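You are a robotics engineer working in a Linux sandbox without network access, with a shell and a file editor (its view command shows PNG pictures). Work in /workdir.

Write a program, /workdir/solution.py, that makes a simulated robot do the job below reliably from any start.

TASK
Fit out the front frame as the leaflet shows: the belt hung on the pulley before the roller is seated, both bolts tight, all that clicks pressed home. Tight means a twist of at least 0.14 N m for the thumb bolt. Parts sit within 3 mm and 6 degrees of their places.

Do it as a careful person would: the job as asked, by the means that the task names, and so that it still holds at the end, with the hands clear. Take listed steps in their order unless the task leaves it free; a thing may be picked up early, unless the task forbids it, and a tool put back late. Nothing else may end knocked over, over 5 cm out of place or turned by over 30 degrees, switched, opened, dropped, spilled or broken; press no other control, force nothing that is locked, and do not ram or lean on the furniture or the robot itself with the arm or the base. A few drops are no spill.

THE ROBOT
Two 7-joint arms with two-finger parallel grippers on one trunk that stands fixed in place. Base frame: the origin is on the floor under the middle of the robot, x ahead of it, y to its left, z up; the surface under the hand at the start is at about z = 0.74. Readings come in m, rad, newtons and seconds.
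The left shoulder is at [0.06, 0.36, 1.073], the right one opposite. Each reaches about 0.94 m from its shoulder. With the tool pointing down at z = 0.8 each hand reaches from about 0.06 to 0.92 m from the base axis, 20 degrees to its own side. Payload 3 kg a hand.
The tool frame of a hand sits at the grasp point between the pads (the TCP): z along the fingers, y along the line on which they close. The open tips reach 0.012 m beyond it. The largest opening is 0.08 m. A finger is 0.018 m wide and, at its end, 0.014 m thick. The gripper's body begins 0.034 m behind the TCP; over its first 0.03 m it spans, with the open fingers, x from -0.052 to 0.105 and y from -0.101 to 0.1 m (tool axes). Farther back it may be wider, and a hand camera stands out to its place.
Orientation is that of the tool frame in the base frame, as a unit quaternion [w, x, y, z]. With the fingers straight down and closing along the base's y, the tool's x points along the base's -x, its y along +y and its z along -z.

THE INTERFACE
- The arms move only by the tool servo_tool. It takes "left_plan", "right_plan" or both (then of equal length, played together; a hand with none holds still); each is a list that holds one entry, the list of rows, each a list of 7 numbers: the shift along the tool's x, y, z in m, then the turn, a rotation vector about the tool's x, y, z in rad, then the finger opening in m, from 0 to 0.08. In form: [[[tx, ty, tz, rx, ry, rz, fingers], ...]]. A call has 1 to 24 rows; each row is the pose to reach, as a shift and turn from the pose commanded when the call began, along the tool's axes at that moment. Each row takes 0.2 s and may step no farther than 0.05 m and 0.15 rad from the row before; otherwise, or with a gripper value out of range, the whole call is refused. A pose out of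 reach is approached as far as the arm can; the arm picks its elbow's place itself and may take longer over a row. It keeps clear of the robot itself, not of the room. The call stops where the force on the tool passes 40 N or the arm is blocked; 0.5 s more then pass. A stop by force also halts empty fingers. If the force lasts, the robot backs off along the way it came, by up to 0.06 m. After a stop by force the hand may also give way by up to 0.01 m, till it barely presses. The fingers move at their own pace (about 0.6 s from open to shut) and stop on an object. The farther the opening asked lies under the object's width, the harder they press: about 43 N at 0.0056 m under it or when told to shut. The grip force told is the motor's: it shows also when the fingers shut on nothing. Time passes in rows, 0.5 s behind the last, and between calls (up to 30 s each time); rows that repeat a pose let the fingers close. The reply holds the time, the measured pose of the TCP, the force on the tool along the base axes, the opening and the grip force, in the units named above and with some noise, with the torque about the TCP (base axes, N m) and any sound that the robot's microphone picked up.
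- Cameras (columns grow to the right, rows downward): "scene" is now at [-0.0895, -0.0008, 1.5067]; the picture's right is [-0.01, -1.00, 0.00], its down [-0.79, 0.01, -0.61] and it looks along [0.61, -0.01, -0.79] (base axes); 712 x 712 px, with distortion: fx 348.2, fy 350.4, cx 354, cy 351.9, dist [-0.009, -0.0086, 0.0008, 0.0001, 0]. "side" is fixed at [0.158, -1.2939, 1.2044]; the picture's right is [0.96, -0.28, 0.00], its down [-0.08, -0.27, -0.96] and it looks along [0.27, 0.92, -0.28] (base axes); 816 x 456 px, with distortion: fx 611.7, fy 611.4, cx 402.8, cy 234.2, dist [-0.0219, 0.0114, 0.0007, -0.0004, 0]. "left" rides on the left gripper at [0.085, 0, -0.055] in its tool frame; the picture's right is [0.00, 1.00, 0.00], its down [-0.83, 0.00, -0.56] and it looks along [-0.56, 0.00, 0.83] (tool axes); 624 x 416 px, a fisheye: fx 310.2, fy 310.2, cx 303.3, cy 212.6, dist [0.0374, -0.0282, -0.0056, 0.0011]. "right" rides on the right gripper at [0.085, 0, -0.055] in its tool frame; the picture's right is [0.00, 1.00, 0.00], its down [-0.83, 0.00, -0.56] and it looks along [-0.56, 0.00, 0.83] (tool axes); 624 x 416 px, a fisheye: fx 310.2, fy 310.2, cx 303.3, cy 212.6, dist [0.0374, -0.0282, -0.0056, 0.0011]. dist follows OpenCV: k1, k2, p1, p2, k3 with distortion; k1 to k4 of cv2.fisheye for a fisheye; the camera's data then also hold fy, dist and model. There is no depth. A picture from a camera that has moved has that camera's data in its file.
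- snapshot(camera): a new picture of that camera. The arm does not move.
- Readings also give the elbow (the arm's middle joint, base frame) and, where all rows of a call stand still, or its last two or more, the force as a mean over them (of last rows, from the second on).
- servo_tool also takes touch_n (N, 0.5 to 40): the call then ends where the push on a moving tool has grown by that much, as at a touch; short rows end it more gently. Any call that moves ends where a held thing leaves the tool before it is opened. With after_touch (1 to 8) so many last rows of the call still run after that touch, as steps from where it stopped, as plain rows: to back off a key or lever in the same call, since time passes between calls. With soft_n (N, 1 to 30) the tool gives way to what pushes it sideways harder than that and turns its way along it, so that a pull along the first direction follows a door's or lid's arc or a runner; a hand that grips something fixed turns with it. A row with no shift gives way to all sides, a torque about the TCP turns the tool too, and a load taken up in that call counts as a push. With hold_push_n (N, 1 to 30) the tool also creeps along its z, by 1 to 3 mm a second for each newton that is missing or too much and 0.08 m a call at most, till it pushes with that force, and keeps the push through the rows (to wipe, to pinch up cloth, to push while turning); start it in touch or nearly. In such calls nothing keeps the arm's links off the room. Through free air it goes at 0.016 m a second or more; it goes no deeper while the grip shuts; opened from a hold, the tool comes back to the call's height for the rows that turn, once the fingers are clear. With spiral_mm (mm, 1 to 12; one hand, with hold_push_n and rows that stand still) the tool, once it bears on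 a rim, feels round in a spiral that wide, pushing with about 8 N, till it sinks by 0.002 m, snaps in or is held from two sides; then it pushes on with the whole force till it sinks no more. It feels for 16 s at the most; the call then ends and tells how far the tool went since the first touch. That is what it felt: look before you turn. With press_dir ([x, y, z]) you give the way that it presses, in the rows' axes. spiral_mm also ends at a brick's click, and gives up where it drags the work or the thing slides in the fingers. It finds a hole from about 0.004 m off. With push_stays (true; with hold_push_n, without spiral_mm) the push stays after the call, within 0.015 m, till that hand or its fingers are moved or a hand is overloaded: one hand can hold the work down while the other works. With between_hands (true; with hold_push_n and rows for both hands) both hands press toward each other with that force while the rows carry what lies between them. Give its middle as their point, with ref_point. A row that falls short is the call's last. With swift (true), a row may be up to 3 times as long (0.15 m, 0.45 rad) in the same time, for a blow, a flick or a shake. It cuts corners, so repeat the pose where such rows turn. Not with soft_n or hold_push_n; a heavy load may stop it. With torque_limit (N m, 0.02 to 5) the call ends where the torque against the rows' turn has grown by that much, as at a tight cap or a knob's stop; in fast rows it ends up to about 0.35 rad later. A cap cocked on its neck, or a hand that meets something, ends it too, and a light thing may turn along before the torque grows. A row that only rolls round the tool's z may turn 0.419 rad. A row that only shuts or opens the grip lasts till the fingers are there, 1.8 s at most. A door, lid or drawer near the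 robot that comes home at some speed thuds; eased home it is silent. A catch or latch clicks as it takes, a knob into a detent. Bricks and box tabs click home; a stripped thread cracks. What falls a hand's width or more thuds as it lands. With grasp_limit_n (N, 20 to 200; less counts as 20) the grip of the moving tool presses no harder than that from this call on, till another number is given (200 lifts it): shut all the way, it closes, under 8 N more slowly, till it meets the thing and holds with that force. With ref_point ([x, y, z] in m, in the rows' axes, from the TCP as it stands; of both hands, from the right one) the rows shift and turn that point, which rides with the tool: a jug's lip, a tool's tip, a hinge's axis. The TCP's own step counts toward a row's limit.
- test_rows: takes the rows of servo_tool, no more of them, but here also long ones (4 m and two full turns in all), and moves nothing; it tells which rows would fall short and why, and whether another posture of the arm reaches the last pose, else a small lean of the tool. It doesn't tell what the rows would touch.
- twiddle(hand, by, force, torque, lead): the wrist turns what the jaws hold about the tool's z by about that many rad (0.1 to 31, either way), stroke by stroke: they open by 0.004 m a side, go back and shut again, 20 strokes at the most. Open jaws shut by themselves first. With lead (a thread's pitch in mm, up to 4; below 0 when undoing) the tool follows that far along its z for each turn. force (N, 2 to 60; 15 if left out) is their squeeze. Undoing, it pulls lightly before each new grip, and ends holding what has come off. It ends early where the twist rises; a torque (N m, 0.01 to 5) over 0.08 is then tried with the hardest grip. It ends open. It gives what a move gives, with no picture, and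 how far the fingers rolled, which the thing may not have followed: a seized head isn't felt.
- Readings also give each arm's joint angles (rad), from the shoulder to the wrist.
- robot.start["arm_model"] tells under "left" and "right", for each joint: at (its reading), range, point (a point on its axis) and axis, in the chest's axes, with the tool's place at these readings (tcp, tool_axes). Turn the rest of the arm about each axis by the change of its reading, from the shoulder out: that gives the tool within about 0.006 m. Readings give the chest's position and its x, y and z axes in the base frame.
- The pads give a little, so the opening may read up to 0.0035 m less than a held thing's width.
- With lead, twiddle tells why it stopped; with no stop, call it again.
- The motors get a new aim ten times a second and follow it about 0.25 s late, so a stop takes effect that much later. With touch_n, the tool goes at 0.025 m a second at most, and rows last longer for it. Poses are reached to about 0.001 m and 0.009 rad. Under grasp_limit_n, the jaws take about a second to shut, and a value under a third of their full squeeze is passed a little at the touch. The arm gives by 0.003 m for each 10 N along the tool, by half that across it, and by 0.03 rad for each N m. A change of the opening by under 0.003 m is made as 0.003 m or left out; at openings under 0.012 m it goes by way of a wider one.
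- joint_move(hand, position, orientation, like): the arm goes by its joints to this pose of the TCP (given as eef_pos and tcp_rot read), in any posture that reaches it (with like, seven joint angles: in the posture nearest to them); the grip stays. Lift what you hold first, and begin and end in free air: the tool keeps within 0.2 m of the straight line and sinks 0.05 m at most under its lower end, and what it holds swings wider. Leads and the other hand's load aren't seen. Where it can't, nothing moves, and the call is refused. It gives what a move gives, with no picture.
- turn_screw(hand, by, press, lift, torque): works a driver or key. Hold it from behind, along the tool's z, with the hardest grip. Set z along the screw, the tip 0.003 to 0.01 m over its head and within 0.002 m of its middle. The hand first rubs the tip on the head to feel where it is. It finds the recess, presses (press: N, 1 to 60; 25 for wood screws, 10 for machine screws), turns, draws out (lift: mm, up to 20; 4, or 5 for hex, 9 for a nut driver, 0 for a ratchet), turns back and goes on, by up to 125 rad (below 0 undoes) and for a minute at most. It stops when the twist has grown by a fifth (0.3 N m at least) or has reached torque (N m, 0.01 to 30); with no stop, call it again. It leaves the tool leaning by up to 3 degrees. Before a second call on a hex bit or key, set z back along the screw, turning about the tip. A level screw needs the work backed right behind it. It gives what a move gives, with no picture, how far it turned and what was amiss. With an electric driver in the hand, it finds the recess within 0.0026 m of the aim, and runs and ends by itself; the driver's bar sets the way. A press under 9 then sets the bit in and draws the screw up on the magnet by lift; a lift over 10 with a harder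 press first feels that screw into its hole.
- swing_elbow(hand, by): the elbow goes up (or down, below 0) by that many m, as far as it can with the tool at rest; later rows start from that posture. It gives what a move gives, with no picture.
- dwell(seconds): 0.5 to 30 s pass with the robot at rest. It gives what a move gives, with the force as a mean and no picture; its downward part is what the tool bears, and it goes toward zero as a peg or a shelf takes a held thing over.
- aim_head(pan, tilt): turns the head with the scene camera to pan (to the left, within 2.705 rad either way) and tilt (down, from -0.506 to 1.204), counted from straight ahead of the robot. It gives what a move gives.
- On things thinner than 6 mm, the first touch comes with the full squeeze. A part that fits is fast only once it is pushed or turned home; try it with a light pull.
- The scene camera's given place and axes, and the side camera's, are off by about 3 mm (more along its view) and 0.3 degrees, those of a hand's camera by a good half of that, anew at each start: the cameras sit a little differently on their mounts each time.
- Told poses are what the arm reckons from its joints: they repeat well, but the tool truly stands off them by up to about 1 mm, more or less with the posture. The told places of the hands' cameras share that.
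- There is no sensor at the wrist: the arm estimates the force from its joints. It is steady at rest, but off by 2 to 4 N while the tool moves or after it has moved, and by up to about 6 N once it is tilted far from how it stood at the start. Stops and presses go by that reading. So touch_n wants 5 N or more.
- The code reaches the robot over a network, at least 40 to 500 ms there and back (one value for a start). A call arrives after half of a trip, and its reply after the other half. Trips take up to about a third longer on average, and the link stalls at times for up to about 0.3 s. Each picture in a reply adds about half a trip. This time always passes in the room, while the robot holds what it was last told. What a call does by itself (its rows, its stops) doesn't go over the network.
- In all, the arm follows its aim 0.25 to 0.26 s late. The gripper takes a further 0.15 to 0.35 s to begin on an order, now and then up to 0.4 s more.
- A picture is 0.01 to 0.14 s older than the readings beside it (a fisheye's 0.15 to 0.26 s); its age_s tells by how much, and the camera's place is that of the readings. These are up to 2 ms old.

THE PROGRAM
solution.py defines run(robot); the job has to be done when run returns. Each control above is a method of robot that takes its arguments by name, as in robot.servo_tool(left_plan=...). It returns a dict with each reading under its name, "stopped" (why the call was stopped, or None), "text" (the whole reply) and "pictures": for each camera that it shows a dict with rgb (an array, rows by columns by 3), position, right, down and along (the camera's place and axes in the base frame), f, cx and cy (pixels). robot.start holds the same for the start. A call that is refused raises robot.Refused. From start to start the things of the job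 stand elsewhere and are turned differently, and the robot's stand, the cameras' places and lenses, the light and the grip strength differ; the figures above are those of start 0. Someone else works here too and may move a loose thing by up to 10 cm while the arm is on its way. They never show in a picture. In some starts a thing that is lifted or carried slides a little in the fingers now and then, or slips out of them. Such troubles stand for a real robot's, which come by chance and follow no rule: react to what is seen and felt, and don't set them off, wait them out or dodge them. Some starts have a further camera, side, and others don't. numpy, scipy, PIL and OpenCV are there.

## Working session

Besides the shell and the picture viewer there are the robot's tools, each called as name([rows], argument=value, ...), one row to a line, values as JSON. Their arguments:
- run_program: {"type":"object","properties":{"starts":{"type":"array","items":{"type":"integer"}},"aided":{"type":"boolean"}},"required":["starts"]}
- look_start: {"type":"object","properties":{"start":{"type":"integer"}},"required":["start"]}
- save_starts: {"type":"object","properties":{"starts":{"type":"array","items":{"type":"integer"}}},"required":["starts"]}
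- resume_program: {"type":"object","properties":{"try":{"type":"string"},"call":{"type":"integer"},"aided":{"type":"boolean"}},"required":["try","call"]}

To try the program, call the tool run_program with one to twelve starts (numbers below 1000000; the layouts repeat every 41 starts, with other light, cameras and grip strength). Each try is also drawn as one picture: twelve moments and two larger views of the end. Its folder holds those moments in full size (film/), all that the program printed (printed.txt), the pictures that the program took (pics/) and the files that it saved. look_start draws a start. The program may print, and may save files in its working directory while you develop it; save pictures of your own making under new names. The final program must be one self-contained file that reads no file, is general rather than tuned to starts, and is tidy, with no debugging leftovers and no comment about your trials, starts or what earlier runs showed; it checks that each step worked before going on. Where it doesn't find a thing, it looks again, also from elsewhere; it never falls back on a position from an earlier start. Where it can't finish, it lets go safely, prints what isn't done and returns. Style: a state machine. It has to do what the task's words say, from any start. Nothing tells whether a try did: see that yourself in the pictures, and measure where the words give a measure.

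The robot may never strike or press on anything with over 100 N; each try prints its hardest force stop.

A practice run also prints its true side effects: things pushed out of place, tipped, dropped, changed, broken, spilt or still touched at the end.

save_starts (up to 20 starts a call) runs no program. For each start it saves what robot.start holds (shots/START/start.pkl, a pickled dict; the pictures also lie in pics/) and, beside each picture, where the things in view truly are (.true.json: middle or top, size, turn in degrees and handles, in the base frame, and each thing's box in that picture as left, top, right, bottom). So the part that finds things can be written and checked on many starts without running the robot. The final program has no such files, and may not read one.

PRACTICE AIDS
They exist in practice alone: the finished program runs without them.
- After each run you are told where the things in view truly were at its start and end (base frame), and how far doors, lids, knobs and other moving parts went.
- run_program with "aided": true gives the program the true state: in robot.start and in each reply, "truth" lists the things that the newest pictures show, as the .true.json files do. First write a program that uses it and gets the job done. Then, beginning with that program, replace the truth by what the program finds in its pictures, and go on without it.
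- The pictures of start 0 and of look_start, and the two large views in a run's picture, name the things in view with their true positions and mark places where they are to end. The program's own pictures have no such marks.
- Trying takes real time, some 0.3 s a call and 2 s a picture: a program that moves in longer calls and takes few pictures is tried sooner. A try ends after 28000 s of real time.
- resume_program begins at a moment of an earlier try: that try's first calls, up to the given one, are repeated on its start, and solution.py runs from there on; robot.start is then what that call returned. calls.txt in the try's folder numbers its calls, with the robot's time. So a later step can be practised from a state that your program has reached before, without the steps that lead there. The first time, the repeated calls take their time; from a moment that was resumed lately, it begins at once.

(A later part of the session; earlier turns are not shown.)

```bash
cd /workdir; ls dev dev/src; wc -l dev/src/*.py
```

```text
dev:
a.py
base0.py
build.py
exp1.py
exp2.py
exp3.py
exp4.py
exp5.py
exp6.py
exp7.py
exp_head.py
ff.pkl
ff2.pkl
ff2.py
ff3.pkl
ff3.py
fitframe.py
fp.py
geo.py
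harness.py
lg.sh
lib.py
lib0.py
old_geometry.py
old_hand.py
old_plan.py
sh.py
src
stats.py
sub.py
t1.py
t10.py
t11.py
t12.py
t2.py
t3.py
t4.py
t5.py
t6.py
t7.py
t8.py
t9.py

dev/src:
10_geometry.py
20_models.py
30_vision.py
35_find.py
40_hand.py
45_bench.py
50_plan.py
60_job.py
  311 dev/src/10_geometry.py
  166 dev/src/20_models.py
  255 dev/src/30_vision.py
  149 dev/src/35_find.py
  192 dev/src/40_hand.py
  125 dev/src/45_bench.py
  231 dev/src/50_plan.py
  353 dev/src/60_job.py
 1782 total
```

```bash
cd /workdir/dev; cat src/0*.py src/10_geometry.py src/20_models.py 2>/dev/null
```

```text
import itertools
from collections import Counter
from dataclasses import dataclass
from enum import Enum, auto
from functools import cache, cached_property
from operator import attrgetter, itemgetter

import cv2
import numpy as np
from scipy.spatial.transform import Rotation

MM = 0.001
DEG = np.pi / 180
X, Y, Z = np.eye(3)
ORIGIN = np.eye(4)


# ------------------------------------------------------------------ poses

def pose(shift=(0, 0, 0), turn=(0, 0, 0)):
    """A 4 x 4 pose from a shift and a rotation vector."""
    T = np.eye(4)
    T[:3, :3] = cv2.Rodrigues(np.array(turn, float))[0]
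    T[:3, 3] = shift
    return T


def at_mm(x, y, z=0):
    return pose(np.array([x, y, z]) * MM)


def inverse(T):
    out = np.eye(4)
    out[:3, :3] = T[:3, :3].T
    out[:3, 3] = -T[:3, 3] @ T[:3, :3]
    return out


def apply(T, points):
    return np.asarray(points) @ T[:3, :3].T + T[:3, 3]


def apply_each(poses, points):
    poses = np.asarray(poses)
    return points @ poses[:, :3, :3].transpose(0, 2, 1) + poses[:, None, :3, 3]


def shifted(T, shift):
    """T moved along the outer axes."""
    out = T.copy()
    out[:3, 3] += shift
    return out


def turned(T, turn, about):
    """T turned round a point, both given in the outer axes."""
    return pose(about, turn) @ shifted(T, -np.asarray(about))


def rotvec(T):
    return Rotation.from_matrix(T[:3, :3]).as_rotvec()


def angle_between(A, B):
    return np.arccos(np.clip(((A[:3, :3] * B[:3, :3]).sum() - 1) / 2, -1, 1))


def distance_between(A, B):
    return np.linalg.norm(A[:3, 3] - B[:3, 3])


def tilt_of(T):
    return np.arccos(np.clip(T[2, 2], -1, 1))


def blend(A, B, share):
    """The pose that share of the straight way from A to B."""
    step = inverse(A) @ B
    return A @ pose(step[:3, 3] * share, rotvec(step) * share)


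def unit(v):
    return v / (np.linalg.norm(v, axis=-1, keepdims=True) + 1e-12)


def swing(start, end):
    """The shortest turn that takes one direction into another."""
    axis = np.cross(start, end)
    return unit(axis) * np.arctan2(np.linalg.norm(axis), start @ end)


def adjoint(T):
    """Maps a small shift and turn given in the axes of T to the outer axes."""
    R = T[:3, :3]
    return np.block([[R, np.cross(T[:3, 3], R.T).T], [np.zeros((3, 3)), R]])


def ticks(reach, step):
    """Evenly spaced values from -reach to reach, zero among them."""
    count = round(reach / step)
    return np.arange(-count, count + 1) * step


def grid(*axes):
    return np.stack(np.meshgrid(*axes, indexing="ij"), -1).reshape(-1, len(axes))


# ------------------------------------------------------------------ solids

class Solid:
    """A box, or a cylinder round one of the axes, given by its extents in mm.

    One without thickness is a mark on a face. The edges of one that is not sharp are not looked for."""

    def __init__(self, x, y, z, axis=None, bore=0, sharp=True, painted=True):
        extents = np.sort(np.array([x, y, z], float)) * MM
        self.centre, self.half = extents.mean(1), (extents[:, 1] - extents[:, 0]) / 2
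        self.axis, self.across = axis, [k for k in range(3) if k != axis]
        self.radius, self.bore = self.half[self.across[0]], bore / 2 * MM
        self.sharp, self.painted, self.flat = sharp, painted, self.half.min() == 0
        self.corners = self.centre + self.half * grid(*[(-1, 1)] * 3)

    def distance(self, points):
        """Signed distance of points from the surface."""
        q = np.abs(points - self.centre).T
        if self.axis is None:
            d = q - self.half[:, None]
        else:
            off_axis = np.hypot(*q[self.across])
            radial = np.maximum(off_axis - self.radius, (self.bore or -1) - off_axis)
            d = np.array([radial, q[self.axis] - self.half[self.axis]])
        return np.sqrt((np.maximum(d, 0) ** 2).sum(0)) + np.minimum(d.max(0), 0)

    def hit(self, eye, rays, grow):
        """How far each ray runs before it enters the solid, infinite where it misses."""
        start, half = eye - self.centre, np.maximum(self.half + grow, 0)
        near, far = 0, np.inf
        for k in range(3) if self.axis is None else [self.axis]:
            middle, spread = -start[k] / rays[:, k], half[k] / np.abs(rays[:, k])
            near, far = np.maximum(near, middle - spread), np.minimum(far, middle + spread)
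        if self.axis is not None:
            flat_rays, flat_start = rays[:, self.across], start[self.across]
            length = (flat_rays ** 2).sum(1)
            middle = -(flat_rays @ flat_start) / length
            outer, inner = [np.sqrt(np.maximum(middle ** 2 - (flat_start @ flat_start - r * r) / length, 0))
                            for r in (self.radius + grow, self.bore and self.bore - grow)]
            near, far = np.maximum(near, middle - outer), np.minimum(far, middle + outer)
            near = np.where(np.abs(near - middle) < inner, middle + inner, near)
        return np.where(near < far, near, np.inf)

    def line(self, middle, k, spacing):
        """Points on a line through the whole length of the solid along axis k."""
        count = round(2 * self.half[k] / spacing)
        return middle + np.outer((np.arange(count) * 2 + 1 - count) / max(count, 1) * self.half[k], np.eye(3)[k])

    def edges(self, spacing):
        """Rows of point, tangent and two outward directions along the edges."""
        axes, rows = np.eye(3), []
        ends = [(-axes[k], axes[k]) if self.half[k] else (axes[k],) for k in range(3)]
        if self.axis is None:
            for k in range(3):
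                for a, b in itertools.product(ends[k - 1], ends[k - 2]):
                    rows.append((self.line(self.centre + (a + b) * self.half, k, spacing), axes[k], a, b))
        else:
            a, b = axes[self.across]
            for radius, end in itertools.product({self.radius, self.bore or self.radius}, ends[self.axis]):
                turn = np.linspace(0, 2 * np.pi, max(6, round(2 * np.pi * radius / spacing)), False)[:, None]
                spoke, tangent = np.cos(turn) * a + np.sin(turn) * b, np.cos(turn) * b - np.sin(turn) * a
                rows.append((self.centre + end * self.half + radius * spoke, tangent, spoke, end))
        return np.concatenate([np.stack(np.broadcast_arrays(*row), 1) for row in rows])

    def flanks(self, eye, spacing):
        """Points and tangents of the two straight outlines that a cylinder shows to the eye."""
        u, v = (eye - self.centre)[self.across]
        a, b = np.eye(3)[self.across]
        turns = np.arctan2(v, u) + np.array([-1, 1]) * np.arccos(self.radius / max(np.hypot(u, v), self.radius))
        points = np.concatenate([self.line(self.centre + self.radius * (np.cos(t) * a + np.sin(t) * b),
                                           self.axis, spacing) for t in turns])
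        return points, np.tile(np.eye(3)[self.axis], (len(points), 1))

    def skin(self, spacing):
        """Points spread over the whole surface."""
        points = grid(*[np.linspace(-1, 1, max(2, int(np.ceil(2 * h / spacing)) + 1)) for h in self.half])
        points = points[np.abs(points).max(1) == 1]
        if self.axis is not None:
            reach = np.abs(points[:, self.across]).max(1)
            points[:, self.across] = unit(points[:, self.across]) * reach[:, None]
            points = points[reach * self.radius >= self.bore]
        return self.centre + points * self.half


def span(middle, size):
    return middle - size / 2, middle + size / 2


def block(size_x, size_y, z, at=(0, 0), **more):
    return Solid(span(at[0], size_x), span(at[1], size_y), z, **more)


def post(diameter, z, at=(0, 0), **more):
    """An upright cylinder."""
    return Solid(span(at[0], diameter), span(at[1], diameter), z, axis=2, **more)


def drum(diameter, y, height=0, **more):
    """A cylinder that lies along y."""
    return Solid(span(0, diameter), y, span(height, diameter), axis=1, **more)


def spot(diameter, x, height):
    """A round mark on a face that looks along x."""
    return Solid((x, x), span(0, diameter), span(height, diameter), axis=0)


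class Shape:
    """Solids that together make one thing."""

    def __init__(self, *solids):
        self.solids = solids
        self.massive = [s for s in solids if not s.flat]
        corners = np.concatenate([s.corners for s in solids])
        self.low, self.high = corners.min(0), corners.max(0)
        self.centre, self.radius = (self.low + self.high) / 2, np.linalg.norm(self.high - self.low) / 2

    def distance(self, points):
        return np.min([s.distance(points) for s in self.massive], 0)

    def hit(self, eye, rays, grow=0.0):
        rays = np.where(np.abs(rays) < 1e-9, 1e-9, rays)
        return np.min([s.hit(eye, rays, grow) for s in self.massive], 0)

    @cached_property
    def painted(self):
        return Shape(*[s for s in self.massive if s.painted])

    @cached_property
    def skin(self):
        return np.concatenate([s.skin(max(3 * MM, self.radius / 22)) for s in self.massive])

    @cache
    def creases(self, spacing):
        """Points and tangents of the marks, and of the edges that no other solid covers or continues."""
        found = []
        for solid in (s for s in self.solids if s.sharp):
            points, tangents, a, b = solid.edges(spacing).transpose(1, 0, 2)
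            filled = sum(self.distance(points + 0.2 * MM * (i * a + j * b)) < 0 for i in (-1, 1) for j in (-1, 1))
            keep = (filled % 2 == 1) | solid.flat
            found.append((points[keep], tangents[keep]))
        return found

    def outline(self, eye, spacing):
        """Points and tangents of all lines that the shape shows to the eye."""
        flanks = [s.flanks(eye, spacing) for s in self.massive if s.sharp and s.axis is not None]
        points, tangents = map(np.concatenate, zip(*self.creases(spacing), *flanks))
        reach = np.linalg.norm(points - eye, axis=1)
        seen = self.hit(eye, unit(points - eye), -0.1 * MM) > reach - 0.1 * MM
        return points[seen], tangents[seen]


class Body:
    """A shape that stands at a pose."""

    def __init__(self, shape, place):
        self.shape, self.pose, self.back = shape, place, inverse(place)
        self.centre = apply(place, shape.centre)

    @cached_property
    def top(self):
        return apply(self.pose, self.shape.skin)[:, 2].max()

    @cached_property
    def boxes(self):
        """Lowest and highest corner of each solid, in the outer axes."""
        corners = np.array([apply(self.pose, s.corners) for s in self.shape.massive])
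        return corners.min(1), corners.max(1)

    def hit(self, eye, rays, grow=0.0):
        lengths = np.full(len(rays), np.inf)
        towards = self.centre - eye
        near = towards @ towards - (rays @ towards) ** 2 < (self.shape.radius + 2 * grow) ** 2
        if near.any():
            lengths[near] = self.shape.hit(apply(self.back, eye), rays[near] @ self.pose[:3, :3], grow)
        return lengths


def hidden(eye, points, bodies, grow=1 * MM):
    """Which points the bodies hide from the eye."""
    rays, reach = unit(points - eye), np.linalg.norm(points - eye, axis=1)
    behind = np.zeros(len(points), bool)
    for body in bodies:
        behind |= body.hit(eye, rays, grow) < reach - 3 * grow
    return behind


def gaps(points, bodies, most):
    """How far each point is from the nearest of the bodies, up to a most."""
    flat = points.reshape(-1, 3)
    order = np.argsort(flat[:, 1])
    xs, ys, zs = flat[order].T.copy()
    lowest, highest = flat.min(0) - most, flat.max(0) + most
    result = np.full(len(flat), most)
    for body in bodies:
        lows, highs = body.boxes
        for k in np.flatnonzero(((lows < highest) & (highs > lowest)).all(1)):
            low, high = lows[k] - most, highs[k] + most
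            a, b = np.searchsorted(ys, (low[1], high[1]))
            near = order[a:b][(zs[a:b] < high[2]) & (xs[a:b] > low[0]) & (xs[a:b] < high[0])]
            if len(near):
                found = body.shape.massive[k].distance(apply(body.back, flat[near]))
                result[near] = np.minimum(result[near], found)
    return result.reshape(points.shape[:-1])


# ------------------------------------------------------------------ the work
# Sizes are in mm. The bench axes have their origin on the table under the middle of the frame,
# x along its arms toward the beam, y to the left and z up.

LEFT, RIGHT = 1, -1
SIDES = (LEFT, RIGHT)
TABLE_HEIGHT = 0.74
TABLE = Shape(Solid((-275, 430), (-1000, 465), (-200, 0)))
TRAY = Solid((-3, 85), (-200, 200), (30, 34.3))


def frame_side(s):
    """One arm of the frame with its wheel bracket and the block that it stands on."""
    def y(a, b):
        return s * a, s * b

    solids = [Solid((-117.5, 85), y(200, 220), (30, 70)), Solid((-111, 109), y(195.7, 223.8), (0, 30)),
              Solid((7, 12), y(220, 260), (30.5, 50)), Solid((68, 73), y(220, 260), (30.5, 50)),
              post(6.3, (70, 79), (-102, s * 210)), post(7, (70, 79), (100, s * 198)),
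              post(6.4, (70, 70), (-60, s * 210)), Solid((114.5, 117.5), y(110, 130), (0, 63)),
              Solid((117.5, 140), y(110, 130), (0, 5), sharp=False)]
    for cheek in y(226, 231), y(251, 256):
        solids += [Solid((12, 68), cheek, (30.5, 41)), Solid((12, 35.5), cheek, (41, 56)),
                   Solid((44.5, 68), cheek, (41, 56))]
    return solids + [block(4, 20, (70, 78), (x, s * 210), sharp=False) for x in (-69.5, -50.5)]


FRAME = Shape(
    TRAY, Solid((-3, -0.4), (-200, 200), (34.3, 38)), Solid((85, 114.5), (-9.4, 9.4), (30, 58.5)),
    *[Solid((85, 114.5), (s * 9.4, s * 220), (30, 70)) for s in SIDES], block(14.3, 75.3, (70, 70), (99.9, -90.2)),
    post(3.8, (34.3, 46.5), (42, 83.5)), post(3.8, (34.3, 46.5), (42, 177.5)),
    post(5.8, (34.3, 46.5), (48, -40)), post(5.8, (34.3, 46.5), (48, -110)),
    post(32, (34.3, 45), (42, 30), bore=27), post(22.3, (70, 77), (99.7, 59.7), bore=18),
    block(19, 23.5, (34.3, 51), (15.7, -166.2)), block(13.9, 17.5, (51, 51), (15.7, -166.2)),
    block(25.5, 36, (70, 77), (100, 120), sharp=False), *frame_side(LEFT), *frame_side(RIGHT))

STANDS = Shape(
    Solid((-217, -157), (-105, 148), (0, 6)), *[block(52, 20, (6, 62), (-187, y)) for y in (-91, 134)],
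    *[block(47, 43, (0, 4), (-60, s * 405)) for s in SIDES],
    *[block(8, 32, (4, 9), (x, s * 405)) for s in SIDES for x in (-78, -42)],
    *[block(32, 32, (0, 19.3), (25, s * 405)) for s in SIDES])

NEXT_JOB = Shape(Solid((-280, -40), (-900, -480), (0, 14)), Solid((-35, 100), (-900, -545), (0, 75)),
                 Solid((125, 350), (-900, -595), (0, 260)))

LEAFLET = Shape(Solid((0, 1), (-210, 210), (3, 303)), Solid((0, 0), (-200, 200), (11, 275)))
LEAFLET_STAND = Shape(Solid((-7, 150), (-218, 218), (-5, 310)))
LEAFLET_LEAN = pose(turn=30 * DEG * Y)


@dataclass(frozen=True)
class Paint:
    """A colour in shares of the table's, and how far shade may dim and light may raise it."""
    colour: tuple
    darkest: float = 0.45
    brightest: float = 1.6
    on_top: bool = False    # it stands out only on the faces that look up


RIBBED, CREAM = Paint(None, on_top=True), Paint((1.5, 1.47, 1.44), 0.84, on_top=True)
NAVY, GREY, BLACK = Paint((0.55, 0.6, 0.69), 0.4, 1.2), Paint((0.6, 0.6, 0.63), 0.7, 1.25), Paint((0.3, 0.3, 0.31), 0.2, 1.4)
GREEN, BLUE, YELLOW = Paint((0.24, 0.51, 0.31)), Paint((0.19, 0.41, 0.85)), Paint((1.25, 1.04, 0.26))
ORANGE, SCARLET, CRIMSON = Paint((1.2, 0.62, 0.25)), Paint((1.13, 0.42, 0.3)), Paint((1.2, 0.4, 0.39), 0.3)


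@dataclass(frozen=True)
class Grip:
    """Faces to take a part by: the turn of the closing line off the part's y (None: any), their distance
    apart, the band of heights that the pads may cover, and where along its y the part balances."""
    turn: float
    width: float
    band: tuple
    balance: float = 0


@dataclass(eq=False)
class Kind:
    """A sort of part, in its own axes: upright as it is fitted, the origin under its middle."""
    name: str
    shape: Shape
    paint: Paint
    ways_round: int         # how many turns about z look and fit alike; 0 for any
    grips: list
    rim: float              # how far above its seat it first meets the frame
    soft: bool = False
    clicks: bool = False
    let_go: float = 0       # how far above its seat the fingers have to leave it
    stands: tuple = ()      # the holders on the bench that are made for it

    @cached_property
    def turns(self):
        """The turns about its z that leave the part as it was."""
        return [pose(turn=angle * Z) for angle in np.linspace(0, 2 * np.pi, self.ways_round or 24, False)]

    def spins(self, place):
        """Whether a turn about the vertical makes no difference to it at this pose."""
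        return self.ways_round == 0 and abs(place[2, 2]) > 0.98


MODULE = Kind("power module", Shape(
    block(51, 110.5, (0, 2), painted=False), block(43.6, 76.3, (2, 20)),
    *[block(1.6, 76.3, (20, 30.4), (6 * k, 0)) for k in np.arange(-3.5, 4)],
    *[post(6.8, (2, 2), (0, s * 47)) for s in SIDES]), RIBBED, 2, [Grip(90, 44, (20, 30))], rim=13)
CAPACITOR = Kind("capacitor", Shape(post(24.7, (0, 36.2)), post(19, (36.2, 36.2))),
                 GREEN, 0, [Grip(None, 25, (14, 36))], rim=11)
SENSOR = Kind("sensor", Shape(block(11.7, 15.7, (0, 42)), *[spot(4, s * 5.85, 35) for s in SIDES]),
              ORANGE, 2, [Grip(0, 16, (21, 42)), Grip(90, 12, (21, 42))], rim=17, clicks=True)
PAD = Kind("motor pad", Shape(post(32, (0, 4), bore=8), post(24, (4, 18), bore=8)),
           BLUE, 0, [Grip(None, 24, (7.5, 18))], rim=13, soft=True)
GROMMET = Kind("cord grommet", Shape(
    block(31.5, 17.5, (0, 22)), *[block(2.8, 27.5, (0, 22), (s * 17.15, 0)) for s in SIDES],
    *[spot(7, s * 18.55, 10) for s in SIDES]), CREAM, 2, [Grip(0, 18, (13.5, 22)), Grip(90, 37, (4, 22))], rim=12)
BREAKER = Kind("breaker", Shape(post(15.3, (0, 20)), post(9.5, (20, 24))),
               YELLOW, 0, [Grip(None, 16, (9, 20))], rim=7, clicks=True)
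SWITCH = Kind("switch", Shape(block(17.5, 27.7, (0, 17)), block(14, 22, (17, 20))),
              CRIMSON, 2, [Grip(0, 28, (9, 17)), Grip(90, 18, (9, 17))], rim=7, clicks=True)
WHEEL = Kind("wheel", Shape(drum(49.4, span(0, 16.6), 25), drum(7.6, span(0, 29.5), 25, painted=False)),
             GREY, 2, [Grip(0, 18, (41, 50))], rim=15, let_go=10.5, stands=tuple(at_mm(-60, s * 405, 4.3) for s in SIDES))
HOOD = Kind("hood", Shape(block(62.6, 36, (0, 28))), BLACK, 2, [Grip(90, 63, (9, 28)), Grip(0, 36.5, (21.5, 28))], rim=20, clicks=True)
BELT = Kind("belt", Shape(post(99.7, (0, 9.4), bore=93)), BLACK, 0, [], rim=0)
ROLLER = Kind("roller", Shape(
    drum(42, (-180, 180), painted=False), drum(32, (-183, 183), painted=False, sharp=False),
    *[drum(size, y, sharp=False) for size, y in ((72, (-155, -152)), (63, (-171, -155)), (72, (-174, -171)))],
    drum(12, (-199, 199), painted=False), *[block(14, 24, (-4, 4), (0, s * 211), painted=False) for s in SIDES],
    *[post(8, (4, 4), (0, s * 210)) for s in SIDES]),
    BLACK, 1, [Grip(90, 42, (-9, 9), -22)], rim=8, stands=(at_mm(-187, 0, 73),))
ROLLER_END = Kind("roller's end", Shape(block(14, 24, (-4, 4), (0, -211)), post(8, (4, 4), (0, -210))), None, 1, [], rim=0)
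BOLT = Kind("thumb bolt", Shape(post(24, (28, 40)), post(12, (21.5, 28), painted=False), post(6, (0, 21.5), painted=False)),
            None, 0, [Grip(None, 24, (29, 40))], rim=21.5, stands=tuple(at_mm(25, s * 405, 2.7) for s in SIDES))
BUMPER = Kind("bumper", Shape(post(27.7, (0, 16)), post(23, (16, 19.5))), BLACK, 0, [Grip(None, 28, (2.5, 16))], rim=9, soft=True, clicks=True)
CUSHION = Kind("cushion", Shape(post(25.6, (0, 13.9))), SCARLET, 0, [Grip(None, 26, (2.5, 14))], rim=9, soft=True, clicks=True)

# The belt round the pulley's axis, in the roller's axes, and how far below that it hangs.
BELT_ON_PULLEY, BELT_SAG = at_mm(0, -163, 0) @ pose(turn=90 * DEG * X) @ at_mm(0, 0, -4.7), 14 * MM
# Its way there: over the shaft, past the frame's arm, across the flange, and sideways into the groove.
BELT_WAY = np.array([(-10, -80, 3), (-10, -35, 3), (-2, -22, 3), (3, -22, 3), (6, -17, 2), (7, -4, 1), (10, -1, 0),
                     (13, 1, 0)]) * MM


def hanging_belt(roller):
    return shifted(roller @ BELT_ON_PULLEY, -BELT_SAG * Z)


# The leaflet's steps in their order, as the kind of part and its seat.
STEPS = [
    (MODULE, at_mm(42, 130.3, 34)), (CAPACITOR, at_mm(42, 30, 34)),
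    (PAD, at_mm(48, -40, 34)), (PAD, at_mm(48, -110, 34)), (SENSOR, at_mm(15.8, -166.1, 34)),
    (BREAKER, at_mm(99.8, 59.8, 70)), (GROMMET, at_mm(99.8, 0, 58.5)), (SWITCH, at_mm(99.8, 119.8, 70)),
    *[(WHEEL, at_mm(40, s * 241, 20)) for s in SIDES],
    *[(HOOD, at_mm(40, -s * 241, 50)) for s in SIDES],
    (BELT, None), (ROLLER, at_mm(-60, 0, 74)),
    *[(BOLT, at_mm(-60, -s * 210, 56.6)) for s in SIDES],
    *[step for s in SIDES for step in ((BUMPER, at_mm(100, s * 198, 70)), (CUSHION, at_mm(-102, s * 210, 70)))]]


@cache
def gripper(opening_mm):
    """The fingers and the rest of the hand, in the tool's axes."""
    w = opening_mm / 2
    steps = [(9, 0, 14.5, (-6, 12)), (9.5, 7, 19, (-12, -6)), (10, 10, 25, (-20, -12)), (11, 10, 28, (-34, -20))]
    fingers = [Solid((-x, x), (s * (w + inner), s * (w + outer)), z) for x, inner, outer, z in steps for s in SIDES]
    return Shape(*fingers), Shape(
        Solid((-21, 21), (-102, 102), (-100, -34)), Solid((-52, -21), (-17, 17), (-80, -44)),
        Solid((72, 110), (-14, 14), (-84, -46)), Solid((21, 80), (-8, 8), (-100, -68)), post(90, (-170, -100)))
```

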